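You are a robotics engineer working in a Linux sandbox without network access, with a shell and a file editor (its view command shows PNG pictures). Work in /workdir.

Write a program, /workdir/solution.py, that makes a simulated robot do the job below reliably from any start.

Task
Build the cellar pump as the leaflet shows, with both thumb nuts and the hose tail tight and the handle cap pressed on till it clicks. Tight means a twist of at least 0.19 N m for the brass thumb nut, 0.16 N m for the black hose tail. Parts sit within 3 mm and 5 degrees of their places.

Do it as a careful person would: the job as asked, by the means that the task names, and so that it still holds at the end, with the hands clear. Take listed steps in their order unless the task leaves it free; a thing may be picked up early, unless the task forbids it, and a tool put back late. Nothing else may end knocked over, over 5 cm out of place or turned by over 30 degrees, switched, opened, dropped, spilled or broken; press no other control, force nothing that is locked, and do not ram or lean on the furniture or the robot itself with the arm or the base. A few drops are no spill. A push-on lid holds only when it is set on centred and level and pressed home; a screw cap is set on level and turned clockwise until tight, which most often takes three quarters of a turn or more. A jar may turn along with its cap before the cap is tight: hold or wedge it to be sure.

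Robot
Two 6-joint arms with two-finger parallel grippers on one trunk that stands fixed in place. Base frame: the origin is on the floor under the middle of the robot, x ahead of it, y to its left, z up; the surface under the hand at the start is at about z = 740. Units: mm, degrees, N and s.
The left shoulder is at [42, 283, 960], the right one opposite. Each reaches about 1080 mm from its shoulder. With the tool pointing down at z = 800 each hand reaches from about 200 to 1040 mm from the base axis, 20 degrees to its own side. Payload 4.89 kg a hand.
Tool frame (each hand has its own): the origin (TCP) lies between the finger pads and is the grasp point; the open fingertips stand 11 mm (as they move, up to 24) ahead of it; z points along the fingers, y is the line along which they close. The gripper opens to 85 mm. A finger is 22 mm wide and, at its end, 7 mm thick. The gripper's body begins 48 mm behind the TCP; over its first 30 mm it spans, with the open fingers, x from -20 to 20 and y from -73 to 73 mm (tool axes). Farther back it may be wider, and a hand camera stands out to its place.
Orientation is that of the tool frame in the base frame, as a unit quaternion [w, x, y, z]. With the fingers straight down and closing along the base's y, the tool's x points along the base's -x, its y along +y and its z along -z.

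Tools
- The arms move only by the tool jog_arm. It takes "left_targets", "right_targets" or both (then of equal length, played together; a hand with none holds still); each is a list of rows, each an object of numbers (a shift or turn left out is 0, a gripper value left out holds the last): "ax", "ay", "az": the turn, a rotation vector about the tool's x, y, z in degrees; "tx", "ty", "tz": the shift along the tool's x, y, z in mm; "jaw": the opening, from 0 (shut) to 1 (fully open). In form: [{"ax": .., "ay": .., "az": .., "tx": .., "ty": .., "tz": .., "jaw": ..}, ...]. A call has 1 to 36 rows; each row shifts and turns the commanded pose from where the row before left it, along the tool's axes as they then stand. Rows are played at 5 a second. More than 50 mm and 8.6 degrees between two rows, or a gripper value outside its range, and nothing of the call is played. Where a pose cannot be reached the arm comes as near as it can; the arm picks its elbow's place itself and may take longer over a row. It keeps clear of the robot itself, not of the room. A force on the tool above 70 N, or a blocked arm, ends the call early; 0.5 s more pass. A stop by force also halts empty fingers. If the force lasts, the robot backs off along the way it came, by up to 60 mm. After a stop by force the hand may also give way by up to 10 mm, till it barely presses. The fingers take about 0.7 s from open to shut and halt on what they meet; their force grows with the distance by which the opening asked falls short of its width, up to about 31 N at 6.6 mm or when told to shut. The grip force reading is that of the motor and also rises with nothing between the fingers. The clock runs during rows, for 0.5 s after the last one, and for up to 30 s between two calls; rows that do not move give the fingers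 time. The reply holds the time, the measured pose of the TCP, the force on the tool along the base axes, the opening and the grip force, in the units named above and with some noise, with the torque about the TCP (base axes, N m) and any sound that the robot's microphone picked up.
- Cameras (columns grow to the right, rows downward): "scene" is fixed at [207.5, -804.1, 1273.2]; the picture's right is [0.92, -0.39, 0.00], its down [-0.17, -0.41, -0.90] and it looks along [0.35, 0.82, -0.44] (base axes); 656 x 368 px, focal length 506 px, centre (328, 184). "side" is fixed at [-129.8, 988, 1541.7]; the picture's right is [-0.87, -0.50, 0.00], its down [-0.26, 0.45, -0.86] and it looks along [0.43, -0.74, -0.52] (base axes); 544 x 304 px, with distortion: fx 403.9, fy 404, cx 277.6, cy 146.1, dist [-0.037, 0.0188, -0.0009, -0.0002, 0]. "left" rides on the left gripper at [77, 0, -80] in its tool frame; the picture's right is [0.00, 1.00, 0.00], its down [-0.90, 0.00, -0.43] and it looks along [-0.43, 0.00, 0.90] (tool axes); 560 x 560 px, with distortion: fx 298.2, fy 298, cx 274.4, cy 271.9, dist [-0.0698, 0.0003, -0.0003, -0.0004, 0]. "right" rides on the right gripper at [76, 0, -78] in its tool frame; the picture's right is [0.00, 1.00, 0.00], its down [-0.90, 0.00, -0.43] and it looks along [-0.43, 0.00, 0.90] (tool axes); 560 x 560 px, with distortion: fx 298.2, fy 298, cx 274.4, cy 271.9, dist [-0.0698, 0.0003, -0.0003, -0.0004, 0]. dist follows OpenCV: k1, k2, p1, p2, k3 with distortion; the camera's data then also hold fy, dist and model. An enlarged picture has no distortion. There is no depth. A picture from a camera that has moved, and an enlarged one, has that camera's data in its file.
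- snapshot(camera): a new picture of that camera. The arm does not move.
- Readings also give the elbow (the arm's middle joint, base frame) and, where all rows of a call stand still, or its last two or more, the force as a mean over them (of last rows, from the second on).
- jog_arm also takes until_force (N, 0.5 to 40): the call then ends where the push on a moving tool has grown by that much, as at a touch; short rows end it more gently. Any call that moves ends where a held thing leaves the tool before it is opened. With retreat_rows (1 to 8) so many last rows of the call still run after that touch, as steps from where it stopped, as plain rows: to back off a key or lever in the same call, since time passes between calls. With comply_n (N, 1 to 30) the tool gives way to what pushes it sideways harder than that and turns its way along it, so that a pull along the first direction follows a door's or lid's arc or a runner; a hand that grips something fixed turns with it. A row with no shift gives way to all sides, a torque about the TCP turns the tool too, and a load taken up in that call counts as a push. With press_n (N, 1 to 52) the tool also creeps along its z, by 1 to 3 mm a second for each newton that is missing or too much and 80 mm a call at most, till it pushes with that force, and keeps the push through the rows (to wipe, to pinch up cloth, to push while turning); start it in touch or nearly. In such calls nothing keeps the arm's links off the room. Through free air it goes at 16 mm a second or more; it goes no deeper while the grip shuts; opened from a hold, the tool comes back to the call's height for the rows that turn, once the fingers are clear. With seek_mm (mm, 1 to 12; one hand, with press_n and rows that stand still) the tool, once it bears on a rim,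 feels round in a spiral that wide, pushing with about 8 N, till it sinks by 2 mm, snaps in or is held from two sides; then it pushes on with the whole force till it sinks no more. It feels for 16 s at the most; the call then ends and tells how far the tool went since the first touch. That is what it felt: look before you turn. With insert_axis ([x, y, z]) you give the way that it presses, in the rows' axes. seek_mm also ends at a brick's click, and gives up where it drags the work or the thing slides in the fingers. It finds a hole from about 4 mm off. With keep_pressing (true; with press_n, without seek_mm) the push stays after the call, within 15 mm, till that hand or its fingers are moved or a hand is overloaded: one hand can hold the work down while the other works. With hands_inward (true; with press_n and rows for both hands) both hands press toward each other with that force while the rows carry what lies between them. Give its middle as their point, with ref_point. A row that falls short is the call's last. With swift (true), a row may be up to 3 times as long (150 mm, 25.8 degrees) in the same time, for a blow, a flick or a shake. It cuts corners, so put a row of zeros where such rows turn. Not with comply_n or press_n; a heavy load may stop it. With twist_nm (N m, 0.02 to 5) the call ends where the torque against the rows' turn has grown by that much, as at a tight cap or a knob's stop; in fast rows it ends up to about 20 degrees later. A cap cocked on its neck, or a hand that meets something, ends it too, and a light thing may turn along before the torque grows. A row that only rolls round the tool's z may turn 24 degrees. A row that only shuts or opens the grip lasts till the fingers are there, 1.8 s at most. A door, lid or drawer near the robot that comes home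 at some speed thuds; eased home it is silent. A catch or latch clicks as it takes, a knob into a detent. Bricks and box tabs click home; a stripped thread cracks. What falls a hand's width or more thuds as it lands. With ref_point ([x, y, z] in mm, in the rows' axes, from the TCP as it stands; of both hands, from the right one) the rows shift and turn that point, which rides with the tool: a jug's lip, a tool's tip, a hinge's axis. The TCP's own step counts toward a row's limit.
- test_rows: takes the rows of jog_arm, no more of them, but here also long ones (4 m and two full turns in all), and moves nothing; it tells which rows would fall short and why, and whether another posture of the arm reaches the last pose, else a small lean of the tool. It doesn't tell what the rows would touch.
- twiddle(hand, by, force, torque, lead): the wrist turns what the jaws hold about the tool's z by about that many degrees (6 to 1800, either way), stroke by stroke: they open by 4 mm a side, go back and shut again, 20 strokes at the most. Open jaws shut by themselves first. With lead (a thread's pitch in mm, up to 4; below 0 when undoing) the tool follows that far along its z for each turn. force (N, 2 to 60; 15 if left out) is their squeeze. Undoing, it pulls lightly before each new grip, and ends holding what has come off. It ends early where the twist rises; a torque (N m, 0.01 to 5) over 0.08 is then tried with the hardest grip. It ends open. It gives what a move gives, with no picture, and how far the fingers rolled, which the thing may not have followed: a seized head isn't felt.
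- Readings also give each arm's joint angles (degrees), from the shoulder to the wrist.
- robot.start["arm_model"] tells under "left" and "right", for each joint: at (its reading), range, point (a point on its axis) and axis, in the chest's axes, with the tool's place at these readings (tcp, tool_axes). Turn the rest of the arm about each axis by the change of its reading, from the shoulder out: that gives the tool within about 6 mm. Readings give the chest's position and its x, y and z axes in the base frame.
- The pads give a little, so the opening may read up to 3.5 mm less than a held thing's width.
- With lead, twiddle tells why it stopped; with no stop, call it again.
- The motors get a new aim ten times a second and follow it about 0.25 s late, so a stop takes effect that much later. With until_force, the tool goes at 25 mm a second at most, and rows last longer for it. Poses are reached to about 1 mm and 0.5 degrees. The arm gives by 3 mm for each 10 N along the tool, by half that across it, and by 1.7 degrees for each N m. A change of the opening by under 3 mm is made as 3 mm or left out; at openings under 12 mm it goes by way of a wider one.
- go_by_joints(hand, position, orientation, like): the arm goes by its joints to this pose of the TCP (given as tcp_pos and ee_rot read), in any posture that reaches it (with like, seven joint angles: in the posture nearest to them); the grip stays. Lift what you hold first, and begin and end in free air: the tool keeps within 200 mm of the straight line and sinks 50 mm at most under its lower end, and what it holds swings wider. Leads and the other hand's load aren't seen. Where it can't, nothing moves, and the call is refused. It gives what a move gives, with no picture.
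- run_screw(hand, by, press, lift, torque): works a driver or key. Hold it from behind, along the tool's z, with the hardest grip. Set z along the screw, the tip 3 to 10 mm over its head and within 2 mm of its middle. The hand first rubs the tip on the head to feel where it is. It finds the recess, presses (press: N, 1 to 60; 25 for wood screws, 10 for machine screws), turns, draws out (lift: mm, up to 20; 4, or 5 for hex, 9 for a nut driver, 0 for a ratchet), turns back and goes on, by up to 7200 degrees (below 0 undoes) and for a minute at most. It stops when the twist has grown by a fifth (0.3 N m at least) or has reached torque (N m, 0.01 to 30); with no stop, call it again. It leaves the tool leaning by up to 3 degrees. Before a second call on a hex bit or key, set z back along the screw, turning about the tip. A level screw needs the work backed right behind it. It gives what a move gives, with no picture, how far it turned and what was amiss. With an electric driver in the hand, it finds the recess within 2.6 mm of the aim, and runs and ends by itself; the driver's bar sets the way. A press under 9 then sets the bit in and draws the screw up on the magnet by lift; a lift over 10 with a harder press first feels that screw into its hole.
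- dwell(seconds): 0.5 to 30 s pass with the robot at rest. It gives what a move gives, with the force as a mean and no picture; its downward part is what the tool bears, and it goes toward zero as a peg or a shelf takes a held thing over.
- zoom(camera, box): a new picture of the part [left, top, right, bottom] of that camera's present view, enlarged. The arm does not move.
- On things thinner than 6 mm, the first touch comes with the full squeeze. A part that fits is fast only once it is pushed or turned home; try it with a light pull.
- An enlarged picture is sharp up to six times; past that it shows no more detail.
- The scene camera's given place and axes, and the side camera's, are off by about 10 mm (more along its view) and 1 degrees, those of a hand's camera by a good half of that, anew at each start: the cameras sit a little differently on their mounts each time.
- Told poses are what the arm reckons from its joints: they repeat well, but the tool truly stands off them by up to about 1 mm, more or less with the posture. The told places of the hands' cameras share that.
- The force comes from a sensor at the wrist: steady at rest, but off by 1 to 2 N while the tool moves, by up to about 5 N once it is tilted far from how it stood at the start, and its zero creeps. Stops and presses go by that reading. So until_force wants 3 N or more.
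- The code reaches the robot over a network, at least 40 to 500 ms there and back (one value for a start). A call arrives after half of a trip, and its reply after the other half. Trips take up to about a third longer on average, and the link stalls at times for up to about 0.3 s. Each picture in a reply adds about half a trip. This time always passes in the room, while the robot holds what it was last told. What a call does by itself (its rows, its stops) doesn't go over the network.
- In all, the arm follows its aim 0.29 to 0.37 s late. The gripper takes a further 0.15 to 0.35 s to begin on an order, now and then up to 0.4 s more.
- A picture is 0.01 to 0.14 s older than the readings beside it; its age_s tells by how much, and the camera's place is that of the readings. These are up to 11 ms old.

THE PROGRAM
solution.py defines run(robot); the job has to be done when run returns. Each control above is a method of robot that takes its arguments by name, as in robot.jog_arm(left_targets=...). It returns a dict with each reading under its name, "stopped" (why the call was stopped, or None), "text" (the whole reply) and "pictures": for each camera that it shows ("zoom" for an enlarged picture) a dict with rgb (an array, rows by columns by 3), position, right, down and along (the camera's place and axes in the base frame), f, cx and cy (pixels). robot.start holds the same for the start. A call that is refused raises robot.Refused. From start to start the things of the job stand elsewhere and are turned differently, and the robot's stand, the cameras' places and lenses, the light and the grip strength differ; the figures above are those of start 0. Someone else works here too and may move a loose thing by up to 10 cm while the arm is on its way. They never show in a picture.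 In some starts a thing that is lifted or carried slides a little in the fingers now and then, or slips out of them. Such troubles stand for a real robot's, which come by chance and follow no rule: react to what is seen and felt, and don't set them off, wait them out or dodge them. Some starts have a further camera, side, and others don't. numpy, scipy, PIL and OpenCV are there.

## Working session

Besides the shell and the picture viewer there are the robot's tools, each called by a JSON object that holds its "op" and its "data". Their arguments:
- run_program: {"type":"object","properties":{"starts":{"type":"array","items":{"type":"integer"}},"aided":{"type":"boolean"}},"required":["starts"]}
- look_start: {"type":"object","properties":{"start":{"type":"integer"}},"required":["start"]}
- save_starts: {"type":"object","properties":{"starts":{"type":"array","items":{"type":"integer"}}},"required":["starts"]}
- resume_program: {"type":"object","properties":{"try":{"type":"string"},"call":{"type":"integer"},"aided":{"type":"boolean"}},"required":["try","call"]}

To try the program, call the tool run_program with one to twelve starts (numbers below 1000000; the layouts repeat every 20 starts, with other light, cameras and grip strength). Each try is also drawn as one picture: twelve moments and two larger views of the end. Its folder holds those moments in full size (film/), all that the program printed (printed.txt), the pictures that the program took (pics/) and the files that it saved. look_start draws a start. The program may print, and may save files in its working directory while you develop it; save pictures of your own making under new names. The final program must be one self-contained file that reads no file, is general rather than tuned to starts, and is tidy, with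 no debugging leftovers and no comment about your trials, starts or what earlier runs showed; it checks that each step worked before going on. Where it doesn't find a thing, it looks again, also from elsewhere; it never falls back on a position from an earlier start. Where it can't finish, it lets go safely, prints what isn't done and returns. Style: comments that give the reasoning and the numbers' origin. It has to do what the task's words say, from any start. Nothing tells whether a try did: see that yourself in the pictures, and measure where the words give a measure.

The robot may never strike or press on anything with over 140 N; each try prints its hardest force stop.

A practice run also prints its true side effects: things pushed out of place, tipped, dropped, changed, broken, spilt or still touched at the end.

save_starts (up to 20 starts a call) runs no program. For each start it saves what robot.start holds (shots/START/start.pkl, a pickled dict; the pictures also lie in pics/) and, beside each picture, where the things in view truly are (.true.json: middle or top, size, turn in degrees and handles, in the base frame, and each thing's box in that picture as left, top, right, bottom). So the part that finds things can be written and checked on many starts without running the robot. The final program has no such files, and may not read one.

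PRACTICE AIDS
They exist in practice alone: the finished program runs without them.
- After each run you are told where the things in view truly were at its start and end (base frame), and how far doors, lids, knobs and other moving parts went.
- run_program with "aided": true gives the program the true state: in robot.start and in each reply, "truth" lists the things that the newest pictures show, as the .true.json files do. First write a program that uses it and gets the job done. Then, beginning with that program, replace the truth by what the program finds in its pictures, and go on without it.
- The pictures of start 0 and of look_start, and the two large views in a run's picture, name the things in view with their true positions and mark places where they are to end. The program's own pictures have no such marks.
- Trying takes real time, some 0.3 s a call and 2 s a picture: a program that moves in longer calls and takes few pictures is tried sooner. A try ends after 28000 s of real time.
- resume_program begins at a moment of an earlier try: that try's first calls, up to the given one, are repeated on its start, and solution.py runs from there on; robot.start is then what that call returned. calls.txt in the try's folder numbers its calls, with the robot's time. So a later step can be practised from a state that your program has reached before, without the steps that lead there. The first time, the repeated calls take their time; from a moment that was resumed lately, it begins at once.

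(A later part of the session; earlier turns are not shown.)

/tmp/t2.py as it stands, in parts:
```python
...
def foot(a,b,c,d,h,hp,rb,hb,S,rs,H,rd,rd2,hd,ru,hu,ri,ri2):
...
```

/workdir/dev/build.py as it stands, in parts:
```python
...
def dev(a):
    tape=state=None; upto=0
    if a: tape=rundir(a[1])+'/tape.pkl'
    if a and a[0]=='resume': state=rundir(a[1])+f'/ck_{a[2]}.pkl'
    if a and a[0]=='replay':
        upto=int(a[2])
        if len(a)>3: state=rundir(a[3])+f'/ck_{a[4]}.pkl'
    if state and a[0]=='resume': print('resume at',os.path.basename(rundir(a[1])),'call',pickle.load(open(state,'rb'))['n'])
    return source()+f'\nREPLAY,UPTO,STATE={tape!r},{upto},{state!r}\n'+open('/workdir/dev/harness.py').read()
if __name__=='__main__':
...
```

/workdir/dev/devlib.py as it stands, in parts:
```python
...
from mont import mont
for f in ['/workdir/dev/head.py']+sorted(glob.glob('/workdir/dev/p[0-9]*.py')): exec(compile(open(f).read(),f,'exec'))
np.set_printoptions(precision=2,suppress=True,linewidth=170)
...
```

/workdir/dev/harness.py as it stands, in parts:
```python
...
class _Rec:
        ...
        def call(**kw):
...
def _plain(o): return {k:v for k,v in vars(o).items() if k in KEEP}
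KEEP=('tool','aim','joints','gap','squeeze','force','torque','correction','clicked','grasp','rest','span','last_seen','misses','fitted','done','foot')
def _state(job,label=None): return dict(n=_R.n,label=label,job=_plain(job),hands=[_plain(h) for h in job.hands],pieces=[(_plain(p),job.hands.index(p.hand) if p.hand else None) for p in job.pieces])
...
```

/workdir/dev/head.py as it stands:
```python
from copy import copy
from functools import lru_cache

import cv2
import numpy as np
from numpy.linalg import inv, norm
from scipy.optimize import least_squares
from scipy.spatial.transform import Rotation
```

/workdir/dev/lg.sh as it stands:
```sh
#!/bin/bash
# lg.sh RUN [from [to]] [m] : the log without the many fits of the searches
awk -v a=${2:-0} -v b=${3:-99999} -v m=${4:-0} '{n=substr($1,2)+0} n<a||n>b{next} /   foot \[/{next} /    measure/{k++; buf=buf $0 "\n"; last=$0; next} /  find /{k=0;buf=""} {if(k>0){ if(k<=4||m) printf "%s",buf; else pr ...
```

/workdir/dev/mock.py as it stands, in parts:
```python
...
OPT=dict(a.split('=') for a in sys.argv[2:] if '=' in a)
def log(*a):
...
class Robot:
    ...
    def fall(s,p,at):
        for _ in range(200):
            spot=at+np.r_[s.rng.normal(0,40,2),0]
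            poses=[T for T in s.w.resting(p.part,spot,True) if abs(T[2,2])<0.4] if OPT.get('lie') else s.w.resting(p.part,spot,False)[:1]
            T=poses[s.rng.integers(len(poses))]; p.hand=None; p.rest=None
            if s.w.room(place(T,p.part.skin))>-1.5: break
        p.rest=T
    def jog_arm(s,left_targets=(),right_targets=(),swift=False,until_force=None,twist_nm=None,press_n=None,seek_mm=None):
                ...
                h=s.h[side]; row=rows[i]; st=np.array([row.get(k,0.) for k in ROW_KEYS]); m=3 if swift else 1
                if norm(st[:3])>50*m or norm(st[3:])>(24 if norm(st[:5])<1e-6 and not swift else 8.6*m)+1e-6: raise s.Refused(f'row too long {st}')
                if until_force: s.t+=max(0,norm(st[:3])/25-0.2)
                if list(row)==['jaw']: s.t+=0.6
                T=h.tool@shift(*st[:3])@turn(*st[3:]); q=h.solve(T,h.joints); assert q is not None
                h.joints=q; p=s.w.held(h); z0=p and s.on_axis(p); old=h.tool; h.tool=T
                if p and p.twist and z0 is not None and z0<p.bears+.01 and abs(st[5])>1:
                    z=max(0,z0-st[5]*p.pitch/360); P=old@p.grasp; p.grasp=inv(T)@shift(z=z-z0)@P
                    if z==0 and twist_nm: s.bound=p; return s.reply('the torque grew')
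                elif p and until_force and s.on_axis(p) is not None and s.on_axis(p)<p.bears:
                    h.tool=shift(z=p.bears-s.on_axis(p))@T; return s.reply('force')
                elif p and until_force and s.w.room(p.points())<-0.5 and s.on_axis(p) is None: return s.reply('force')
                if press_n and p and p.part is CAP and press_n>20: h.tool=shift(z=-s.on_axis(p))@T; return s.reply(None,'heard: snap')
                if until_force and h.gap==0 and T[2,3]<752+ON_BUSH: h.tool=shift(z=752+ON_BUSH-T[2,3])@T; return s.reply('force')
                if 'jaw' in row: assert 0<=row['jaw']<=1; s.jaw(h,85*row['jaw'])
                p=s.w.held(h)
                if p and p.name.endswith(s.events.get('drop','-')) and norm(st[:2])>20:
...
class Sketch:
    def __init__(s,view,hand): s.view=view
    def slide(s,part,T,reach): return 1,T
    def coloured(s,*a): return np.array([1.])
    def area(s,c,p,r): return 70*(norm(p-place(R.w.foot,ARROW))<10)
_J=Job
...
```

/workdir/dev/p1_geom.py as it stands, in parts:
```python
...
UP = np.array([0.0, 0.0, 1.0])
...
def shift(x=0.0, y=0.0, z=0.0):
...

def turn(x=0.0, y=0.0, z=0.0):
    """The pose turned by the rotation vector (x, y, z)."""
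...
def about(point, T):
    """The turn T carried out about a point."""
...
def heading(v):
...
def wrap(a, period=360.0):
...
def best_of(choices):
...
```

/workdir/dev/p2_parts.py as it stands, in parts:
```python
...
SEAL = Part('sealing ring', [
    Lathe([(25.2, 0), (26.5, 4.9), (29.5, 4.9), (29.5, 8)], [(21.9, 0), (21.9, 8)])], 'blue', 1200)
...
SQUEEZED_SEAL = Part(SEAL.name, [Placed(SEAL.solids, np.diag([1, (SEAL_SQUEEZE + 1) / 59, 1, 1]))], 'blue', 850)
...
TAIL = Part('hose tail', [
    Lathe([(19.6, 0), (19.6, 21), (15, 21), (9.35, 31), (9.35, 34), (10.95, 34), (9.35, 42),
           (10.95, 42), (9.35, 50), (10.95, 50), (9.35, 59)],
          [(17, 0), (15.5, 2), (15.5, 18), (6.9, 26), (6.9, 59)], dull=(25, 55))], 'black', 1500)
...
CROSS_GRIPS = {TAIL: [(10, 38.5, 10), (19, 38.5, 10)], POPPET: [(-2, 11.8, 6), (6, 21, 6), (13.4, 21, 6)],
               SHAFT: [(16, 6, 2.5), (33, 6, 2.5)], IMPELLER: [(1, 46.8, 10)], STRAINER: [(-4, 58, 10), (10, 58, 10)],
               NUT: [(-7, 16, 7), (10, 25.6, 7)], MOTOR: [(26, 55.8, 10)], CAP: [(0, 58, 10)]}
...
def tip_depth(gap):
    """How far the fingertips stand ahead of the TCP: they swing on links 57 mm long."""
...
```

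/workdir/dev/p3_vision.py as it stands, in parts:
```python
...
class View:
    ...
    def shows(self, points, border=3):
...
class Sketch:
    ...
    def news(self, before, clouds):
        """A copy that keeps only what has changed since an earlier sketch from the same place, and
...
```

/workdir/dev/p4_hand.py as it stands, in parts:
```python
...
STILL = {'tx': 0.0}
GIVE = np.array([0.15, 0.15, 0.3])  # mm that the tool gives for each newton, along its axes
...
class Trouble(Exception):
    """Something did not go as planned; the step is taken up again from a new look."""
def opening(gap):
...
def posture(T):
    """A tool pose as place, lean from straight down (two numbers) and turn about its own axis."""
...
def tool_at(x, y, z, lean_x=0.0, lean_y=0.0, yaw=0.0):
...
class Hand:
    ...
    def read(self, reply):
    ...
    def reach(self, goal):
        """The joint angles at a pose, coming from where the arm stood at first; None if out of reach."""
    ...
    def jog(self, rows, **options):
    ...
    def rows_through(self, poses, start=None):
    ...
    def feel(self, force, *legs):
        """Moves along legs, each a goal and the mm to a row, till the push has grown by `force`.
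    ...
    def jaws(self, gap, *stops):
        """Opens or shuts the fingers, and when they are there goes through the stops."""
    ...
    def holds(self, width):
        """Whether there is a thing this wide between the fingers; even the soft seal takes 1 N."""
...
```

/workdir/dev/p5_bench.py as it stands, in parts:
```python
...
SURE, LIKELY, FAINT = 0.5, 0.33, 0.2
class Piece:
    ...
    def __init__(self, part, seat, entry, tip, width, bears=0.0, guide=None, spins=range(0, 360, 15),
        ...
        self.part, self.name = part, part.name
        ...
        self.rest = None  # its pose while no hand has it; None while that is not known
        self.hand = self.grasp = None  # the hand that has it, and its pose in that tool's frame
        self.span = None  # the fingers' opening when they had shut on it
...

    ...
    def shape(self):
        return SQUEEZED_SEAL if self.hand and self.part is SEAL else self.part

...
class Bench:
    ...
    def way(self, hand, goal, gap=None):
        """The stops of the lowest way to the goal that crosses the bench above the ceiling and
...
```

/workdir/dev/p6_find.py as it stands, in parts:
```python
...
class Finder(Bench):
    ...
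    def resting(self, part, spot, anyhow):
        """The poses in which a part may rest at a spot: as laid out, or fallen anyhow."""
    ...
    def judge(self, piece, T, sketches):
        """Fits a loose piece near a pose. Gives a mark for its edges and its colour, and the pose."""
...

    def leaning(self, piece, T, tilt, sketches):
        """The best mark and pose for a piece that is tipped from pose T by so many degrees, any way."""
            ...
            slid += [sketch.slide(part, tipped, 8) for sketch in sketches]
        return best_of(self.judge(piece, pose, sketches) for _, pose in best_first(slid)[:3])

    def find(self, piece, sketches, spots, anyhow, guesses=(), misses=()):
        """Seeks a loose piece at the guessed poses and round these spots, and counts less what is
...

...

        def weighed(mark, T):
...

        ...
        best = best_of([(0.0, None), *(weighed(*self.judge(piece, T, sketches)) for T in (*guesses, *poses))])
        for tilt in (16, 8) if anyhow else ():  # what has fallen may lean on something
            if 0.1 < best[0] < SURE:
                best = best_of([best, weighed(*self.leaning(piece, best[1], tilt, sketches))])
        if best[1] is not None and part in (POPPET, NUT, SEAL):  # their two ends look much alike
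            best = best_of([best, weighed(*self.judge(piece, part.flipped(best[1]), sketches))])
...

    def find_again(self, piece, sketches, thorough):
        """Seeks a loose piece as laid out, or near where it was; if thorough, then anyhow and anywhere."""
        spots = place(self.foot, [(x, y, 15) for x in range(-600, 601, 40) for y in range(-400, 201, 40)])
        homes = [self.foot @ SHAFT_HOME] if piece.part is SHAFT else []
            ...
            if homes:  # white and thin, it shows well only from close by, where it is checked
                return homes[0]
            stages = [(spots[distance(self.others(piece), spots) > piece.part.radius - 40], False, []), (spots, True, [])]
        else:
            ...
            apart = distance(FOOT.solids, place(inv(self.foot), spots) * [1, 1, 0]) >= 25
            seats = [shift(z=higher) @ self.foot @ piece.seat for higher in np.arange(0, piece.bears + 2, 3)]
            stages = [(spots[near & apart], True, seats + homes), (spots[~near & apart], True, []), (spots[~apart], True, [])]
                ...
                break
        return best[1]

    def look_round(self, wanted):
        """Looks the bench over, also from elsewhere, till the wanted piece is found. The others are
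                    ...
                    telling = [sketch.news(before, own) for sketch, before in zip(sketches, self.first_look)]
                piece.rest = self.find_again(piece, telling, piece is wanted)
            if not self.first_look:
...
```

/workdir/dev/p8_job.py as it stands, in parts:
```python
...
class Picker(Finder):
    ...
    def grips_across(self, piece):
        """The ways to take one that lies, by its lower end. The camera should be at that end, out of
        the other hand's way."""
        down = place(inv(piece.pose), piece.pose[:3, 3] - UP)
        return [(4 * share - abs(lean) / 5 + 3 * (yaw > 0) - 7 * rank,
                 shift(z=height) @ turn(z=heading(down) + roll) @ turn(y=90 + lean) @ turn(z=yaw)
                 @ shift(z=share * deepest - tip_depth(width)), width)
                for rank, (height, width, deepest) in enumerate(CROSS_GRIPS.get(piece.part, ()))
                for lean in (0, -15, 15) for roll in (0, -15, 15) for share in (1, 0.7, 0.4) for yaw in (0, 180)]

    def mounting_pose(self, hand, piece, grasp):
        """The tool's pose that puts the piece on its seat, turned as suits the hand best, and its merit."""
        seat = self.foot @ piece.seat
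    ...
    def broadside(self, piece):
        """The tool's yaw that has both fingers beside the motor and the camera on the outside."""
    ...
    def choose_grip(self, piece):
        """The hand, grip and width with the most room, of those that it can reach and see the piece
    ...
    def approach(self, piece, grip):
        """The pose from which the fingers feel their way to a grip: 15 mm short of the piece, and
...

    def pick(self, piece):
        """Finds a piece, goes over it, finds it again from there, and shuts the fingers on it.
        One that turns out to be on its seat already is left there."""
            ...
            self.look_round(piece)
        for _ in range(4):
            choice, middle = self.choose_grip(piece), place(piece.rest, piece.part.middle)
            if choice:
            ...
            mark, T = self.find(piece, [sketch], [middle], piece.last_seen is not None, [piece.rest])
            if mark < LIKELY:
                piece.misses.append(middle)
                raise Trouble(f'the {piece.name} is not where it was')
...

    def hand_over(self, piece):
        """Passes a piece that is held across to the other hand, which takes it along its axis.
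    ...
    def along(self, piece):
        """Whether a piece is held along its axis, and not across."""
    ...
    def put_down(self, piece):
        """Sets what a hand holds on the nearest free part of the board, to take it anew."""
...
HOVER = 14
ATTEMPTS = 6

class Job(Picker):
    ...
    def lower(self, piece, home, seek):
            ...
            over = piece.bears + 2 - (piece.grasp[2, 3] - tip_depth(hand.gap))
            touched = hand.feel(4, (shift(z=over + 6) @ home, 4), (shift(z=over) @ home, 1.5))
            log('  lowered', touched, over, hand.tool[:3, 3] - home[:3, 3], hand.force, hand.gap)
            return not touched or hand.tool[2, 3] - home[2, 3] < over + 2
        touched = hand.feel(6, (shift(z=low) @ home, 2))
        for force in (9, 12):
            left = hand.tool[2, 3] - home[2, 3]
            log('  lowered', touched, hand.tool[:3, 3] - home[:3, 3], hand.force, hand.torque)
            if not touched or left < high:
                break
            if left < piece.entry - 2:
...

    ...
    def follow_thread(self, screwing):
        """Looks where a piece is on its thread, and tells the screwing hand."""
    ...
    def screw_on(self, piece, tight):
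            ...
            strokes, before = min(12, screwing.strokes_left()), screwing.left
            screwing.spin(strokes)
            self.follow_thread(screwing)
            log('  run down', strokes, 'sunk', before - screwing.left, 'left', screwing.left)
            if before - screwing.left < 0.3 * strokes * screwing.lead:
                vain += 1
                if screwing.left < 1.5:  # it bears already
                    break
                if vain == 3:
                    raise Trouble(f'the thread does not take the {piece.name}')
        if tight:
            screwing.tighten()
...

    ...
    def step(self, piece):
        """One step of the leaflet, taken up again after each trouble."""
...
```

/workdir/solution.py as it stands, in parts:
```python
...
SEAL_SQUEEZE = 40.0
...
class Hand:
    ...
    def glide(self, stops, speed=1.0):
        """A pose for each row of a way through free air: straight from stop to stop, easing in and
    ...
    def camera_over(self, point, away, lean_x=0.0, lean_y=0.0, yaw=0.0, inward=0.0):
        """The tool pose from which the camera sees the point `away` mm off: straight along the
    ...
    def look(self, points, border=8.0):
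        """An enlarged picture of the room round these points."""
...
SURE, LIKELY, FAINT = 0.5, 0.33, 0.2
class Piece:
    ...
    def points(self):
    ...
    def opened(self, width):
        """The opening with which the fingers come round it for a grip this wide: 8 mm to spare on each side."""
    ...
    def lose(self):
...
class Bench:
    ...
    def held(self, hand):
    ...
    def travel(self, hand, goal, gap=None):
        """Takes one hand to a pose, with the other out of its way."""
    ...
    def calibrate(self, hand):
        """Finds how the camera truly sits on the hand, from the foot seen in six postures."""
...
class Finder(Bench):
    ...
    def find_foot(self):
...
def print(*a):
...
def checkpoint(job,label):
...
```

```bash
cd /workdir/dev; cat > p7_screw.py <<'EOF'
# ------------------------------------------------------------------ screwing by hand


class Screwing:
    """A hand that turns a piece on its thread, stroke by stroke, as the motor beside it leaves
    the fingers only 40 degrees either way from broadside.

    A nut draws the motor down on the soft seal, so its twist rises slowly, and in slow strokes the
    fingers creep round it at about 0.2 N m. It is tightened in brisk ones, in which they slip at
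    about 0.35. The wider tail binds within 15 degrees and would get 0.8 that way: it is tightened gently."""

    STROKE = 77.0  # three swift rows

    def __init__(self, hand, piece, broadside):
        self.hand, self.piece, self.gentle = hand, piece, piece.part is TAIL
        self.tip, self.width = piece.wrench
        self.lead = piece.pitch * self.STROKE / 360  # the mm that a stroke takes it down
        self.first = broadside + self.STROKE / 2  # the tool's yaw where a stroke begins
        self.base = piece.rest[:3, 3].copy()  # the middle of its underside, as this arm reckons
        self.felt = False  # whether the fingers have felt where its axis is
        self.left = None  # the mm of thread that are left
        self.zero = None  # the twist sensor's reading with the fingers open

    def pose(self, share, higher=0.0):
        """The tool's pose at this share of a stroke; it sinks with the thread."""
        height = self.tip + tip_depth(self.width) + higher - share * self.lead
        return tool_at(*self.base + UP * height, yaw=self.first - share * self.STROKE)

    def above(self):
        return self.pose(0.5, self.piece.part.height - self.tip + 25)

    def in_reach(self):
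        return all(self.hand.reach(T) is not None for T in (self.pose(0), self.pose(1), self.above()))

    def place(self, base, left):
        """Takes in what a picture shows. Once the fingers have felt the axis, they know it better."""
        self.base, self.left = np.r_[self.base[:2] if self.felt else base[:2], base[2]], left

    def strokes_left(self):
        """How many brisk strokes the thread has room for. The pictures may be out by 1.5 mm."""
        return int((self.left - 1.5 * self.gentle) / self.lead)

    def sink(self, share):
        sunk = np.clip(self.left + 0.5, 0, share * self.lead)
        self.base[2] -= sunk
        self.left -= sunk

    def twist(self):
        return self.hand.torque[2] - self.zero

    def come_down(self):
        stopped = self.hand.feel(6, (self.pose(0.5, 20), 8), (self.pose(0.5), 4))
        if stopped and self.hand.tool[2, 3] > self.pose(0.5, 2)[2, 3]:
            raise Trouble(f'the fingers met something on their way to the {self.piece.name}')
        # One reading is good to about 0.015 N m.
        self.zero = np.mean([self.hand.torque[2]] + [self.hand.jog([STILL])[f'{self.hand.side}_ft_torque'][2]
                                                     for _ in range(3)])

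    def new_grip(self, start):
        """The rows that open the fingers, swing them back and shut them. A row that does nothing
        but open or shut lasts till they are there, so they never drag the piece back."""
        share = wrap(self.first - posture(start)[5]) / self.STROKE
        back = [self.pose(each) for each in np.linspace(share, 0, 4 if share < 1.002 else 5)[1:]]
        return [opening(self.width + 6), *self.hand.rows_through(back, start), opening(0)]

    def play(self, rows):
        """Plays rows that end with the piece held, and shifts the axis toward where the fingers
        feel no push from the side."""
        reply = self.hand.jog(rows + [STILL], swift=True)
        if reply['stopped']:
            raise Trouble(f"the {self.piece.name} could not be turned: {reply['stopped']}")
        if not self.hand.holds(self.width):
            raise Trouble(f'the {self.piece.name} is not between the fingers')
        across = self.hand.tool[:3, 1]
        self.base += across * (self.hand.force @ across) * GIVE[1] * 0.6
        self.felt = True

    def spin(self, strokes):
        """Brisk strokes, three to a call. Tells whether the piece resists at the end of them."""
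        for first in range(0, strokes, 3):
            rows, at = [], self.hand.aim
            for _ in range(min(3, strokes - first)):
                turning = [self.pose(share) for share in (1 / 3, 2 / 3, 1)]
                rows += self.new_grip(at) + self.hand.rows_through(turning, self.pose(0))
                self.sink(1)
                at = turning[-1]
            self.play(rows)
            log('  spun', self.hand.tool[:3, 3], self.hand.force, self.twist(), self.hand.gap)
            if self.twist() > self.piece.twist:
                break
        return self.twist() > 0.06

    def stroke(self, twist):
        """One slow stroke from a new grip; tells whether it was stopped by a twist of so many N m."""
        hand = self.hand
        self.play(self.new_grip(hand.aim) + [STILL])
        rows = hand.rows_through([self.pose(share) for share in np.arange(1, 13) / 12])
        stopped = hand.jog(rows + [STILL], twist_nm=float(max(0.08, twist - self.twist())))['stopped']
        self.sink(wrap(self.first - posture(hand.tool)[5]) / self.STROKE)
        log('  stroke', twist, 'done', wrap(self.first - posture(hand.tool)[5]), 'now', self.twist(), hand.force, hand.gap, bool(stopped))
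        return bool(stopped) and 'torque' in stopped

    def bears(self, twist):
        """Whether the piece stands a twist of so many N m at rest. From a new grip the hand turns on
        by a few degrees at a time, over one of its twelve corners, on which the fingers hold best."""
        self.play(self.new_grip(self.hand.aim) + [STILL])
        for turned in np.arange(1, 11) * (3.5 if self.gentle else 4.5):
            self.play(self.hand.rows_through([self.pose(turned / self.STROKE)]) + [STILL])
            log('  bears', turned, self.twist(), self.hand.force)
            if self.twist() > twist:
                return True
        return False

    def tighten(self):
        """Turns on till the twist at rest is more than that asked by four times the sensor's noise,
        or by twice that where weak fingers have long given no more."""
        tight, bound = self.piece.twist, 0
        for count in range(14):
            enough = tight + (0.06 if bound < 2 else 0.03)
            # Slipping fingers may end a brisk stroke between two corners, where they feel nothing.
            if self.stroke(tight) if self.gentle else self.spin(3) or count > 2:
                if self.twist() > enough or self.bears(enough):
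                    return
                bound += 1
        raise Trouble(f'the {self.piece.name} does not get tight')

    def let_go(self):
        self.hand.jaws(self.width + 8, self.pose(0.5), self.above())
EOF
python3 - <<'EOF'
import re
p='/workdir/dev/p8_job.py'; s=open(p).read()
s=s.replace("""            touched = hand.feel(4, (shift(z=over + 6) @ home, 4), (shift(z=over) @ home, 1.5))
            log('  lowered', touched, over, hand.tool[:3, 3] - home[:3, 3], hand.force, hand.gap)
            return not touched or hand.tool[2, 3] - home[2, 3] < over + 2
""","""            touched = hand.feel(4, (shift(z=over + 6) @ home, 4), (shift(z=over) @ home, 1.5))
            log('  lowered', touched, over, hand.tool[:3, 3] - home[:3, 3], hand.force, hand.gap)
            if not touched and hand.gap > piece.size - 4:
                # It has sprung back round, and has spread the fingers: they can now go down to the rim.
                hand.feel(4, (shift(z=-6) @ hand.aim, 1.0))
                log('  to the rim', hand.tool[:3, 3] - home[:3, 3], hand.force, hand.gap)
                hand.jaws(piece.size + 4)
            return not touched or hand.tool[2, 3] - home[2, 3] < over + 2
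""")
s=s.replace("""            screwing.spin(strokes)
            self.follow_thread(screwing)
            log('  run down', strokes, 'sunk', before - screwing.left, 'left', screwing.left)
            if before - screwing.left < 0.3 * strokes * screwing.lead:
                vain += 1
                if screwing.left < 1.5:  # it bears already
                    break
                if vain == 3:
                    raise Trouble(f'the thread does not take the {piece.name}')
""","""            resists = screwing.spin(strokes)
            self.follow_thread(screwing)
            log('  run down', strokes, 'sunk', before - screwing.left, 'left', screwing.left)
            stands = before - screwing.left < 0.3 * strokes * screwing.lead
            if (resists or stands) and screwing.left < 2:  # it bears already
                break
            vain += stands
            if vain == 3:
                raise Trouble(f'the thread does not take the {piece.name}')
""")
s=s.replace('''        """The ways to take one that lies, by its lower end. The camera should be at that end, out of
        the other hand's way."""
        down = place(inv(piece.pose), piece.pose[:3, 3] - UP)
        return [(4 * share - abs(lean) / 5 + 3 * (yaw > 0) - 7 * rank,
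                 shift(z=height) @ turn(z=heading(down) + roll) @ turn(y=90 + lean) @ turn(z=yaw)
                 @ shift(z=share * deepest - tip_depth(width)), width)
                for rank, (height, width, deepest) in enumerate(CROSS_GRIPS.get(piece.part, ()))
                for lean in (0, -15, 15) for roll in (0, -15, 15) for share in (1, 0.7, 0.4) for yaw in (0, 180)]
''','''        """The ways to take one that lies, by its lower end. The camera should be at that end, out of
        the other hand's way. One that is upside down is taken aslant, from any side."""
        down = place(inv(piece.pose), piece.pose[:3, 3] - UP)
        leans, rolls, offsets = (((-40, -47), range(0, 360, 30), (0, -4, -8)) if down[2] > 0.7
                                 else ((0, -15, 15), (0, -15, 15), (0,)))
        return [(4 * share - abs(lean) / 5 + 3 * (yaw > 0) - 7 * rank + offset / 4,
                 shift(z=height + offset) @ turn(z=heading(down) + roll) @ turn(y=90 + lean) @ turn(z=yaw)
                 @ shift(z=share * deepest - tip_depth(width)), width)
                for rank, (height, width, deepest) in enumerate(CROSS_GRIPS.get(piece.part, ()))
                for lean in leans for roll in rolls for offset in offsets for share in (1, 0.7, 0.4) for yaw in (0, 180)]
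''')
open(p,'w').write(s)
p='/workdir/dev/p5_bench.py'; s=open(p).read()
s=s.replace("return SQUEEZED_SEAL if self.hand and self.part is SEAL else self.part","return SQUEEZED_SEAL if self.part is SEAL and self.hand and self.hand.gap < 50 else self.part")
open(p,'w').write(s)
p='/workdir/dev/mock.py'; s=open(p).read()
s=s.replace("    def slide(s,part,T,reach): return 1,T\n","    def slide(s,part,T,reach): return 1,T\n    def news(s,*a): return s\n")
s=s.replace("""            poses=[T for T in s.w.resting(p.part,spot,True) if abs(T[2,2])<0.4] if OPT.get('lie')""","""            poses=[T for T in s.w.resting(p.part,spot,True) if (abs(T[2,2])<0.4 if OPT['lie']=='1' else T[2,2]<-0.99)] if OPT.get('lie')""")
s=s.replace("if z==0 and twist_nm: s.bound=p; return s.reply('the torque grew')","if z==0: s.bound=p\n                    if z==0 and twist_nm: return s.reply('the torque grew')")
open(p,'w').write(s)
EOF
time python3 mock.py 0,3; time python3 mock.py 1,2 drop=nut lie=2 v | grep -v "find\|survey\|sits\|spun\|held\|off\|lowered" | head -70
```

```text
== layout 0
The pump is built.
   t 683 [34, 28, 28, 27, 26, 25, 125, 132, 25, 23, 117, 28] calls 178 cpu 16 {'grip': (1.9, 194), 'bones/10': (30.6, 152), 'gripF': (14.2, 97), 'load': (23.4, 570), 'hands': (10.2, 558)} [0.0, 0.0, 0.0, 0.0, 0.0, 0.0, 0.0, 0.0, 0.0, 0.0, 0.0]
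== layout 3
The pump is built.
   t 686 [34, 27, 28, 27, 26, 25, 123, 134, 30, 23, 116, 25] calls 180 cpu 15 {'grip': (1.9, 195), 'bones/10': (30.3, 152), 'gripF': (16.9, 488), 'load': (23.3, 576), 'hands': (10.1, 564)} [0.0, 0.0, 0.0, 0.0, 0.0, 0.0, -0.0, 0.0, 0.0, 0.0, 0.0]
== layout 1
4   foot [560.08 -94.97 751.87] [  0.   0. -90.] 0.7 [np.int64(70), np.int64(0)]
4   foot [560.09 -94.96 751.95] [  0.   0. -90.] 0.7 [np.int64(70), np.int64(0)]
4   foot [560.06 -94.96 752.03] [  0.   0. -90.] 0.7 [np.int64(70), np.int64(0)]
4   foot [560.   -94.95 751.93] [  0.   0. -90.] 0.7 [np.int64(70), np.int64(0)]
23   correction [-0.11  0.13 -0.1   0.    0.   -0.  ] foot [560.06 -95.08 752.11] [  0.   0. -90.] cost 0.72
32   touch [560.06 -95.08 809.6 ] [0. 0. 0.]
32   correction [-0.11  0.08 -0.    0.    0.   -0.  ] foot [560.06 -95.07 752.  ] [  0.   0. -90.] cost 0.74
54   correction [-0.06  0.03  0.16  0.01 -0.    0.  ] foot [560.04 -95.12 751.91] [ -0.   0. -90.] cost 0.34
63   touch [560.04 -95.12 809.6 ] [0. 0. 0.]
63   correction [-0.06  0.08  0.08  0.01 -0.    0.  ] foot [560.04 -95.12 752.  ] [ -0.   0. -90.] cost 0.36
73   grip left [455.85 122.75 776.52   0.     0.     6.  ] merit 14.95 of 96
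85   closed 57.91 20.0 [0. 0. 0.] [455.94 122.89 776.37]
98   grip left [621.04 243.69 772.64   0.     0.   -20.  ] merit 14.66 of 16
109   closed 71.77 20.0 [0. 0. 0.] [620.98 243.59 772.66]
126   grip right [ 495.03 -245.12  822.61    0.      0.     -0.  ] merit 16.72 of 192
138   closed 5.43 20.0 [0. 0. 0.] [ 494.99 -245.07  822.55]
154   grip right [ 584.07 -297.88  799.99    0.      0.     -0.  ] merit 16.9 of 96
166   closed 19.63 20.0 [0. 0. 0.] [ 583.86 -298.    799.95]
181   grip left [693.    54.93 783.25   0.     0.   -90.  ] merit 7.1 of 96
194   closed 40.0 20.0 [0. 0. 0.] [692.98  54.95 783.13]
207   grip right [ 727.03 -399.01  825.92    0.      0.     -7.  ] merit 16.87 of 96
218   closed 55.74 20.0 [0. 0. 0.] [ 727.16 -399.23  825.97]
232   grip left [746.06  -9.08 781.09   0.     0.    -6.  ] merit 13.94 of 192
244   closed 25.46 20.0 [0. 0. 0.] [746.13  -9.14 781.02]
With the thumb nut: an arm was stopped: left the tool.
256   grip left [731.12  -5.88 786.31 -43.3  -25.   -60.  ] merit 9.14 of 608
269   closed 18.06 20.0 [0. 0. 0.] [731.25  -5.94 786.27]
275   hand over [440.04 -95.12 952.   -65.    -0.    90.  ] [ 440.04 -143.67  959.97   65.      0.     -0.  ] 17.0
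284   closed 25.53 20.0 [0. 0. 0.] [ 440.19 -143.74  959.79]
351   run down 12 sunk 2.48 left 3.35
389   run down 12 sunk 2.56 left 0.79
399   run down 3 sunk 0.44 left 0.36
403   run down 1 sunk 0.26 left 0.1
409   grip left [667.89 -37.11 781.29   0.     0.    -2.  ] merit 13.88 of 168
422   closed 25.51 20.0 [0. 0. 0.] [667.95 -36.99 781.13]
480   run down 12 sunk 2.49 left 3.27
518   run down 12 sunk 2.43 left 0.83
528   run down 3 sunk 0.76 left 0.07
568   grip right [ 490.96 -439.02  793.69    0.      0.     -4.  ] merit 16.93 of 96
579   closed 9.66 20.0 [0. 0. 0.] [ 490.77 -438.8   793.54]
591   grip right [ 519.75 -365.9   786.24    1.04  -13.96    4.26] merit 22.5 of 104
600   closed 39.15 20.0 [0. 0. 0.] [ 519.85 -365.77  786.35]
605   hand over [440.04 -95.12 952.    45.     0.   -90.  ] [440.   -50.28 978.48 -45.    -0.     0.  ] 17.0
615   closed 21.9 20.0 [0. 0. 0.] [440.06 -50.17 978.73]
678   run down 11 sunk 5.83 left 1.6
685   stroke 0.16 done 77.0 now 0.0 [0. 0. 0.] 39.15 False
691   stroke 0.16 done 77.0 now 0.0 [0. 0. 0.] 39.15 False
698   stroke 0.16 done 77.0 now 0.0 [0. 0. 0.] 39.15 False
702   stroke 0.16 done 6.42 now 0.3 [0. 0. 0.] 39.15 True
707   grip right [ 724.   -284.14  794.67    0.      0.      0.  ] merit 16.87 of 8
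718   closed 7.8 20.0 [0. 0. 0.] [ 723.88 -283.87  794.63]
729   pressed 15 [559.86 -95.04 932.63] [0. 0. 0.]
729   pressed 28 [559.86 -95.04 931.63] [0. 0. 0.]
The pump is built.
   t 735 [34, 28, 28, 27, 26, 25, 177, 134, 25, 23, 116, 26] calls 196 cpu 23 {'grip': (2.0, 194), 'bones/10': (30.8, 152), 'gripF': (13.3, 97), 'load': (23.4, 625), 'hands': (6.5, 284)} [0.0, 0.0, 0.0, 0.0, 0.0, 0.0, 0.0, 0.0, 0.0, 0.0, 0.0]
== layout 2
4   foot [559.76  55.18 752.11] [  0.   0. -90.] 0.7 [np.int64(70), np.int64(0)]
4   foot [559.97  55.08 752.03] [  0.   0. -90.] 0.7 [np.int64(70), np.int64(0)]
4   foot [559.94  55.1  751.97] [  0.   0. -90.] 0.7 [np.int64(70), np.int64(0)]
4   foot [559.97  54.92 752.05] [  0.   0. -90.] 0.7 [np.int64(70), np.int64(0)]
24   correction [-0.07  0.06  0.04  0.01  0.01 -0.  ] foot [559.98  54.99 752.05] [ -0.     0.01 -90.  ] cost 0.8
32   touch [559.98  54.99 809.6 ] [0. 0. 0.]
32   correction [-0.07  0.04  0.08  0.01  0.01 -0.  ] foot [559.98  54.99 752.  ] [ -0.     0.01 -90.  ] cost 0.81
55   correction [ 0.08  0.21 -0.34  0.   -0.   -0.  ] foot [559.96  55.06 752.41] [ -0.  -0. -90.] cost 0.55
63   touch [559.96  55.06 809.6 ] [0. 0. 0.]
63   correction [ 0.1   0.02  0.01  0.   -0.   -0.  ] foot [559.98  55.04 752.  ] [ -0.  -0. -90.] cost 0.9
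74   grip left [533.07 219.08 776.39   0.     0.     4.  ] merit 14.57 of 192
86   closed 57.94 20.0 [0. 0. 0.] [532.95 219.   776.43]
99   grip left [554.22 345.4  772.56   0.     0.    15.  ] merit 14.56 of 16
real	0m30.872s
user	0m30.870s
sys	0m0.100s

real	0m39.264s
user	0m39.283s
sys	0m0.071s
```

```bash
cd /workdir/dev; python3 - <<'EOF'
p='/workdir/dev/p6_find.py'; s=open(p).read()
a=s.index("    def leaning(self"); b=s.index("    def find(self")
s=s[:a]+'''    def leaning(self, part, T, sketches):
        """The likeliest pose of a part that is tipped from pose T, as it leans on something."""
        slid, low = [], place(T, part.few)[:, 2].min()
        sketches = [sketch for sketch in sketches if sketch.view.shows(T[:3, 3])] or sketches
        for way, tilt in product(range(0, 360, 45), (9, 18, 27)):
            tipped = about(place(T, part.middle), turn(*tilt * turn(z=way)[:3, 0])) @ T
            tipped = shift(z=low - place(tipped, part.few)[:, 2].min()) @ tipped
            slid += [sketch.slide(part, tipped, 8) for sketch in sketches]
        return best_of(slid)[1]

'''+s[b:]
s=s.replace('''        for tilt in (16, 8) if anyhow else ():  # what has fallen may lean on something
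            if 0.1 < best[0] < SURE:
                best = best_of([best, weighed(*self.leaning(piece, best[1], tilt, sketches))])
''','''        if anyhow and best[0] < SURE:
            best = best_of([best, *(weighed(*self.judge(piece, self.leaning(part, T, sketches), sketches)) for T in poses)])
''')
s=s.replace('''        """Seeks a loose piece as laid out, or near where it was; if thorough, then anyhow and anywhere."""''','''        """Seeks a loose piece as laid out, or near where it was; if thorough, then anyhow and anywhere.
        Gives the best mark and pose."""''')
s=s.replace("                return homes[0]\n","                return 1.0, homes[0]\n")
s=s.replace("[shift(z=higher) @ self.foot @ piece.seat for higher in np.arange(0, piece.bears + 2, 3)]","[shift(z=higher) @ self.foot @ piece.seat for higher in np.arange(0, piece.bears + 2, 3) if thorough]")
s=s.replace("""                break
        return best[1]
""","""                break
        return best
""")
s=s.replace("piece.rest = self.find_again(piece, telling, piece is wanted)","piece.mark, piece.rest = self.find_again(piece, telling, piece is wanted)")
open(p,'w').write(s)
p='/workdir/dev/head.py'; s=open(p).read()
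s=s.replace("from functools import lru_cache\n","from functools import lru_cache\nfrom itertools import product\n"); open(p,'w').write(s)
p='/workdir/dev/p5_bench.py'; s=open(p).read()
s=s.replace("        self.hand = self.grasp = None","        self.mark = 0.0  # how well the pictures bore that out when it was found\n        self.hand = self.grasp = None"); open(p,'w').write(s)
p='/workdir/dev/harness.py'; s=open(p).read()
s=s.replace("'misses',","'misses','mark','laid_out_n',"); open(p,'w').write(s)
EOF
python3 t_lost.py; for s in 24 26 27 28; do ./lg.sh 021_start$s 0 46 | grep " find" | awk '{printf "%s ", $0; print ""}' | sed 's/.*find//; s/(array.*//' | tr '\n' ';'; echo; done
```

```text
  find motor 0.34786898830682905 (array([270.03, 112.  ,  50.42]), 15)
  find thumb nut 0.1359602640860666 (array([91.08,  6.21, 13.01]), 71)
16.237783670425415 [ 821.43 -314.88  802.42] 66.65786233139033
 casing 0.74 ; motor 0.5 ; handle cap 0.6 ; impeller 0.59 ; hose tail 0.69 ; sealing ring 0.71 ; strainer ring 0.7 ; thumb nut 0.74 ; thumb nut 0.66 ; valve poppet 0.38 ;
 casing 0.7 ; motor 0.53 ; handle cap 0.59 ; impeller 0.55 ; hose tail 0.57 ; sealing ring 0.72 ; strainer ring 0.75 ; thumb nut 0.77 ; thumb nut 0.66 ; valve poppet 0.52 ;
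 casing 0.6 ; motor 0.53 ; handle cap 0.53 ; impeller 0.61 ; hose tail 0.58 ; sealing ring 0.68 ; strainer ring 0.71 ; thumb nut 0.76 ; thumb nut 0.69 ; valve poppet 0.48 ;
 casing 0.69 ; motor 0.46 ; handle cap 0.58 ; impeller 0.68 ; hose tail 0.56 ; sealing ring 0.74 ; strainer ring 0.75 ; thumb nut 0.67 ; thumb nut 0.65 ; valve poppet 0.39 ;
```

```bash
cd /workdir/dev; python3 - <<'EOF'
p='/workdir/dev/p8_job.py'; s=open(p).read()
old=s[s.index("        for _ in range(4):\n            choice, middle = self.choose_grip"):s.index("            if mark < LIKELY:\n                piece.misses")]
new='''        for count in range(5):
            # What showed poorly from afar, or leaves no room for a grip, may have been mistaken.
            choice = self.choose_grip(piece) if count or piece.mark > 0.45 else None
            middle = place(piece.rest, piece.part.middle)
            if choice:
                hand, grip, width = choice
                self.travel(hand, self.approach(piece, grip), piece.opened(width))
            else:
                hand = self.look_from(middle, count)
            spots = [middle] if choice else [middle + (x, y, 0) for x, y in product((-35, 0, 35), repeat=2)]
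            sketch = Sketch(hand.look(piece.points(), 25 if choice else 60), hand)
            mark, T = self.find(piece, [sketch], spots, piece.last_seen is not None, [piece.rest])
'''
s=s.replace(old,new)
s=s.replace('''    def pick(self, piece):
''','''    def look_from(self, point, count):
        """Brings the nearer hand's camera over a point, each time from another side. Gives that hand."""
        hand = self.hands[int(point[1] > self.foot[1, 3])]
        leans = [(0, 0), (0, -25), (-25 * hand.sign, 0), (25 * hand.sign, 0), (0, -25)]
        goals = [hand.camera_over(point, 260, *lean) for lean in leans[count:] + leans]
        self.travel(hand, next((goal for goal in goals if hand.reach(goal) is not None), goals[0]), 85)
        return hand

    def pick(self, piece):
''')
s=s.replace("ATTEMPTS = 6","ATTEMPTS = 8")
open(p,'w').write(s)
EOF
cat > y_drop.py <<'EOF'
# DEV: every piece is let fall once on its way; no screwing
class Job(Job):
    def __init__(s, robot):
        super().__init__(robot); s.armed = None; s.dropped = set(); s.broken = False
        s.rng = np.random.default_rng(int(abs(robot.start['left_tcp_pos'][0]) * 1000 + int(robot.start['pictures']['left']['rgb'].sum()) % 1000))
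    def screw_on(s, piece, tight): pass
    def move(s, hand, goal, gap=None):
        piece = s.held(hand)
        if piece is None or piece in s.dropped:
            return super().move(hand, goal, gap)
        s.dropped.add(piece)
        stops = s.way(hand, goal)
        poses = hand.glide(stops, 0.6); k = min(int(s.rng.integers(2, 9)), len(poses) - 1)
        rows = hand.rows_through(poses[:k + 3]); rows[k] = {**rows[k], **opening(hand.gap + 14 + piece.size - piece.width)}
        hand.jog(rows + [STILL] * 2, swift=True); log('DROP', piece.name, 'row', k, 'of', len(poses), place(inv(s.foot) @ piece.pose, piece.part.middle))
        hand.jaws(SEAL_SQUEEZE if piece.part is SEAL else 0)
        raise Trouble('DROPPED')
    def put_on(s, piece, careful):
        if not s.broken: return super().put_on(piece, careful)
        if piece not in s.dropped: s.travel(piece.hand, shift(z=piece.entry + HOVER) @ s.mounting_pose(piece.hand, piece, piece.grasp)[1]) if s.along(piece) else None
        if not s.along(piece): s.hand_over(piece)
        s.put_down(piece)
    def build(s):
        s.find_foot()
        for hand in s.hands: s.calibrate(hand)
        for piece in s.pieces:
            try: s.step(piece)
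            except Trouble as e:
                print('FAILED', piece.name, e); s.broken |= piece in s.pieces[:6]
                if piece.hand: piece.hand.jaws(85); piece.lose()
            checkpoint(s, s.pieces.index(piece))
ATTEMPTS = 5
EOF
python3 mock.py 0,10 lie=1 drop=impeller; python3 build.py; cp /workdir/solution.py /tmp/sol_drop.py
```

```text
== layout 0
With the impeller: an arm was stopped: left the tool.
The pump is built.
   t 724 [34, 28, 28, 71, 23, 25, 125, 132, 25, 23, 117, 28] calls 193 cpu 17 {'grip': (2.0, 235), 'bones/10': (30.6, 152), 'gripF': (14.2, 97), 'load': (20.9, 213), 'hands': (10.3, 600)} [0.0, 0.0, 0.0, 0.0, 0.0, 0.0, 0.0, -0.0, 0.0, 0.0, 0.0]
== layout 10
With the impeller: an arm was stopped: left the tool.
With the valve poppet: the valve poppet cannot be handed over.
The pump is built.
   t 779 [36, 28, 28, 72, 23, 25, 123, 131, 25, 69, 123, 28] calls 210 cpu 21 {'grip': (1.9, 239), 'bones/10': (30.4, 155), 'gripF': (16.8, 530), 'load': (20.8, 618), 'hands': (8.6, 608)} [0.0, 0.0, 0.0, 0.0, 0.0, 0.0, 0.0, 0.0, 0.0, 0.0, 0.0]
2067 lines
```

{"op": "run_program", "data": {"starts": [6,7,8,9], "aided": true}}

```text
start 6: the program ran to its end; ended at 932 s after 414 calls; force stops 0; side effects: none; picture: runs/022_start6/film.png
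truly, at the start (base frame, mm): slotted strainer ring middle [605.0, 161.0, 762.0], turned -118.0 degrees; yellow pump casing middle [781.0, 284.0, 774.0], turned -30.0 degrees; white ceramic shaft middle [645.0, -195.0, 785.0], turned -90.0 degrees; red impeller middle [843.0, -199.0, 773.0], turned -167.0 degrees; blue sealing ring middle [843.0, 105.0, 765.0], turned -90.0 degrees; pump motor middle [837.0, -367.0, 796.0], turned 31.0 degrees; green valve poppet middle [573.0, -243.0, 754.0], turned -177.0 degrees; brass thumb nut middle [865.0, 11.0, 760.0], turned -80.0 degrees; brass thumb nut middle [849.0, -261.0, 760.0], turned -3.0 degrees; black hose tail middle [622.0, -315.0, 769.0], turned 97.0 degrees; yellow handle cap middle [821.0, -113.0, 774.0], turned 117.0 degrees; pump foot middle [710.0, -45.0, 791.0], turned -90.0 degrees; pump work board middle [750.0, -45.0, 759.0], turned -90.0 degrees
truly, at the end (base frame, mm): slotted strainer ring middle [710.0, -45.0, 772.0], turned -88.0 degrees; yellow pump casing middle [687.0, -45.0, 804.0], turned -90.0 degrees; white ceramic shaft middle [710.0, -45.0, 799.0], turned -98.0 degrees; red impeller middle [710.0, -45.0, 807.0], turned 163.0 degrees; blue sealing ring middle [710.0, -45.0, 805.0], turned 179.0 degrees; pump motor middle [710.0, -45.0, 853.0], turned 90.0 degrees; green valve poppet middle [643.0, -45.0, 828.0], turned -39.0 degrees; brass thumb nut middle [866.0, 10.0, 760.0], turned -60.0 degrees; brass thumb nut middle [710.0, -111.0, 829.0], turned 100.0 degrees; black hose tail middle [642.0, -45.0, 848.0], turned -111.0 degrees; yellow handle cap middle [710.0, -45.0, 911.0], turned -90.0 degrees
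With the strainer ring: DROPPED.
With the casing: DROPPED.
With the shaft: DROPPED.
With the shaft: an arm was stopped: stopped in row 5 (right hand): the held thing left the tool; the commanded pose is now the measured one.
With the impeller: DROPPED.
With the sealing ring: DROPPED.
With the motor: DROPPED.
With the thumb nut: DROPPED.
FAILED thumb nut the left arm cannot reach a pose
With the thumb nut: DROPPED.
With the valve poppet: DROPPED.
With the valve poppet: the valve poppet cannot be handed over.
With the valve poppet: an arm was stopped: stopped in row 6 (left hand): the held thing left the tool; the commanded pose is now the measured one.
With the hose tail: DROPPED.
With the handle cap: DROPPED.
The pump is built.
sim 932 cpu 198 calls 414

start 7: the program ran to its end; ended at 935 s after 407 calls; force stops 0; side effects: none; picture: runs/022_start7/film.png
truly, at the start (base frame, mm): slotted strainer ring middle [524.0, 229.0, 762.0], turned 115.0 degrees; yellow pump casing middle [627.0, 391.0, 774.0], turned -73.0 degrees; white ceramic shaft middle [545.0, -95.0, 785.0], turned -90.0 degrees; red impeller middle [637.0, -126.0, 773.0], turned 76.0 degrees; blue sealing ring middle [743.0, 205.0, 765.0], turned -90.0 degrees; pump motor middle [725.0, -195.0, 796.0], turned -90.0 degrees; green valve poppet middle [570.0, -156.0, 766.0], turned 38.0 degrees; brass thumb nut middle [694.0, 52.0, 760.0], turned -109.0 degrees; brass thumb nut middle [762.0, 114.0, 760.0], turned 118.0 degrees; black hose tail middle [528.0, -221.0, 769.0], turned -46.0 degrees; yellow handle cap middle [770.0, 1.0, 774.0], turned -16.0 degrees; pump foot middle [610.0, 55.0, 791.0], turned -90.0 degrees; pump work board middle [650.0, 55.0, 759.0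], turned -90.0 degrees; pump leaflet middle [927.0, 24.0, 873.0], turned -91.0 degrees
truly, at the end (base frame, mm): slotted strainer ring middle [609.0, 55.0, 772.0], turned -145.0 degrees; yellow pump casing middle [586.0, 55.0, 804.0], turned -90.0 degrees; white ceramic shaft middle [609.0, 55.0, 799.0], turned -83.0 degrees; red impeller middle [609.0, 55.0, 807.0], turned -30.0 degrees; blue sealing ring middle [610.0, 56.0, 805.0], turned -180.0 degrees; pump motor middle [610.0, 55.0, 853.0], turned -90.0 degrees; green valve poppet middle [542.0, 56.0, 828.0], turned 28.0 degrees; brass thumb nut middle [610.0, -11.0, 829.0], turned -173.0 degrees; brass thumb nut middle [610.0, 121.0, 829.0], turned -9.0 degrees; black hose tail middle [542.0, 55.0, 848.0], turned 44.0 degrees; yellow handle cap middle [610.0, 55.0, 911.0], turned 90.0 degrees
With the strainer ring: the strainer ring has moved.
With the strainer ring: DROPPED.
With the casing: DROPPED.
With the shaft: DROPPED.
With the shaft: the shaft is not where it was.
With the impeller: DROPPED.
With the sealing ring: DROPPED.
With the motor: DROPPED.
With the thumb nut: DROPPED.
With the thumb nut: DROPPED.
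With the valve poppet: DROPPED.
With the hose tail: DROPPED.
With the handle cap: DROPPED.
The pump is built.
sim 935 cpu 209 calls 407

start 8: the program ran to its end; ended at 1023 s after 459 calls; force stops 0; side effects: spare casing was dropped, not set down; spare rotor was dropped, not set down; spare motor was dropped, not set down; picture: runs/022_start8/film.png
truly, at the start (base frame, mm): slotted strainer ring middle [472.0, 105.0, 762.0], turned 179.0 degrees; yellow pump casing middle [658.0, 202.0, 774.0], turned -15.0 degrees; white ceramic shaft middle [495.0, -245.0, 785.0], turned -90.0 degrees; red impeller middle [563.0, -280.0, 773.0], turned 41.0 degrees; blue sealing ring middle [693.0, 55.0, 765.0], turned -90.0 degrees; pump motor middle [687.0, -433.0, 796.0], turned -112.0 degrees; green valve poppet middle [457.0, -317.0, 766.0], turned -15.0 degrees; brass thumb nut middle [697.0, -116.0, 760.0], turned -170.0 degrees; brass thumb nut middle [648.0, -110.0, 760.0], turned -73.0 degrees; black hose tail middle [517.0, -411.0, 769.0], turned 23.0 degrees; yellow handle cap middle [667.0, -204.0, 774.0], turned -130.0 degrees; pump leaflet middle [879.0, -68.0, 873.0], turned -90.0 degrees; pump foot middle [560.0, -95.0, 791.0], turned -90.0 degrees; pump work board middle [600.0, -95.0, 759.0], turned -90.0 degrees
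truly, at the end (base frame, mm): slotted strainer ring middle [559.0, -95.0, 772.0], turned -155.0 degrees; yellow pump casing middle [536.0, -95.0, 804.0], turned -90.0 degrees; red impeller middle [560.0, -95.0, 807.0], turned 29.0 degrees; blue sealing ring middle [675.0, 67.0, 763.0], turned -135.0 degrees; pump motor middle [660.0, -335.0, 796.0], turned -107.0 degrees; green valve poppet middle [500.0, 66.0, 766.0], turned 94.0 degrees; brass thumb nut middle [540.0, -295.0, 760.0], turned 19.0 degrees; brass thumb nut middle [581.0, -294.0, 760.0], turned -84.0 degrees; black hose tail middle [580.0, 146.0, 781.0], turned -50.0 degrees; yellow handle cap middle [700.0, -215.0, 774.0], turned -142.0 degrees
With the strainer ring: DROPPED.
With the casing: DROPPED.
With the shaft: DROPPED.
With the impeller: DROPPED.
With the sealing ring: DROPPED.
With the sealing ring: no grip on the sealing ring was found.
With the sealing ring: no grip on the sealing ring was found.
With the sealing ring: no grip on the sealing ring was found.
With the sealing ring: no grip on the sealing ring was found.
FAILED sealing ring the sealing ring failed 5 times
With the motor: DROPPED.
With the thumb nut: DROPPED.
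With the thumb nut: DROPPED.
With the valve poppet: DROPPED.
With the valve poppet: no grip on the valve poppet was found.
With the valve poppet: the valve poppet cannot be handed over.
With the hose tail: DROPPED.
With the handle cap: DROPPED.
The pump is built.
sim 1023 cpu 264 calls 459

start 9: the program ran to its end; ended at 1113 s after 520 calls; force stops 0; side effects: none; picture: runs/022_start9/film.png
truly, at the start (base frame, mm): slotted strainer ring middle [473.0, 264.0, 762.0], turned -128.0 degrees; yellow pump casing middle [667.0, 310.0, 774.0], turned -76.0 degrees; white ceramic shaft middle [495.0, -145.0, 785.0], turned -90.0 degrees; red impeller middle [570.0, -126.0, 773.0], turned 77.0 degrees; blue sealing ring middle [693.0, 155.0, 765.0], turned -90.0 degrees; pump motor middle [682.0, -306.0, 796.0], turned 88.0 degrees; green valve poppet middle [463.0, -249.0, 766.0], turned -80.0 degrees; brass thumb nut middle [641.0, 46.0, 760.0], turned 21.0 degrees; brass thumb nut middle [620.0, 116.0, 760.0], turned -163.0 degrees; black hose tail middle [401.0, -141.0, 757.0], turned 115.0 degrees; yellow handle cap middle [704.0, -78.0, 774.0], turned 135.0 degrees; pump foot middle [560.0, 5.0, 791.0], turned -90.0 degrees; pump work board middle [600.0, 5.0, 759.0], turned -90.0 degrees; pump leaflet middle [872.0, 5.0, 873.0], turned -90.0 degrees
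truly, at the end (base frame, mm): slotted strainer ring middle [560.0, 4.0, 772.0], turned -106.0 degrees; yellow pump casing middle [537.0, 5.0, 804.0], turned -90.0 degrees; red impeller middle [560.0, 4.0, 807.0], turned 84.0 degrees; blue sealing ring middle [561.0, 5.0, 805.0], turned -82.0 degrees; pump motor middle [560.0, 5.0, 853.0], turned 90.0 degrees; green valve poppet middle [493.0, 5.0, 828.0], turned 78.0 degrees; brass thumb nut middle [560.0, -61.0, 829.0], turned -73.0 degrees; brass thumb nut middle [560.0, 71.0, 829.0], turned 88.0 degrees; black hose tail middle [492.0, 5.0, 848.0], turned 109.0 degrees; yellow handle cap middle [560.0, 5.0, 911.0], turned 91.0 degrees
With the strainer ring: DROPPED.
With the strainer ring: the strainer ring has moved.
With the casing: DROPPED.
With the shaft: DROPPED.
With the shaft: the fingers missed the shaft.
With the shaft: the fingers missed the shaft.
With the impeller: DROPPED.
With the sealing ring: DROPPED.
With the sealing ring: the sealing ring is not seen in the fingers.
With the motor: DROPPED.
With the thumb nut: DROPPED.
With the thumb nut: DROPPED.
With the valve poppet: DROPPED.
With the hose tail: DROPPED.
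With the handle cap: DROPPED.
The pump is built.
sim 1113 cpu 238 calls 520
```

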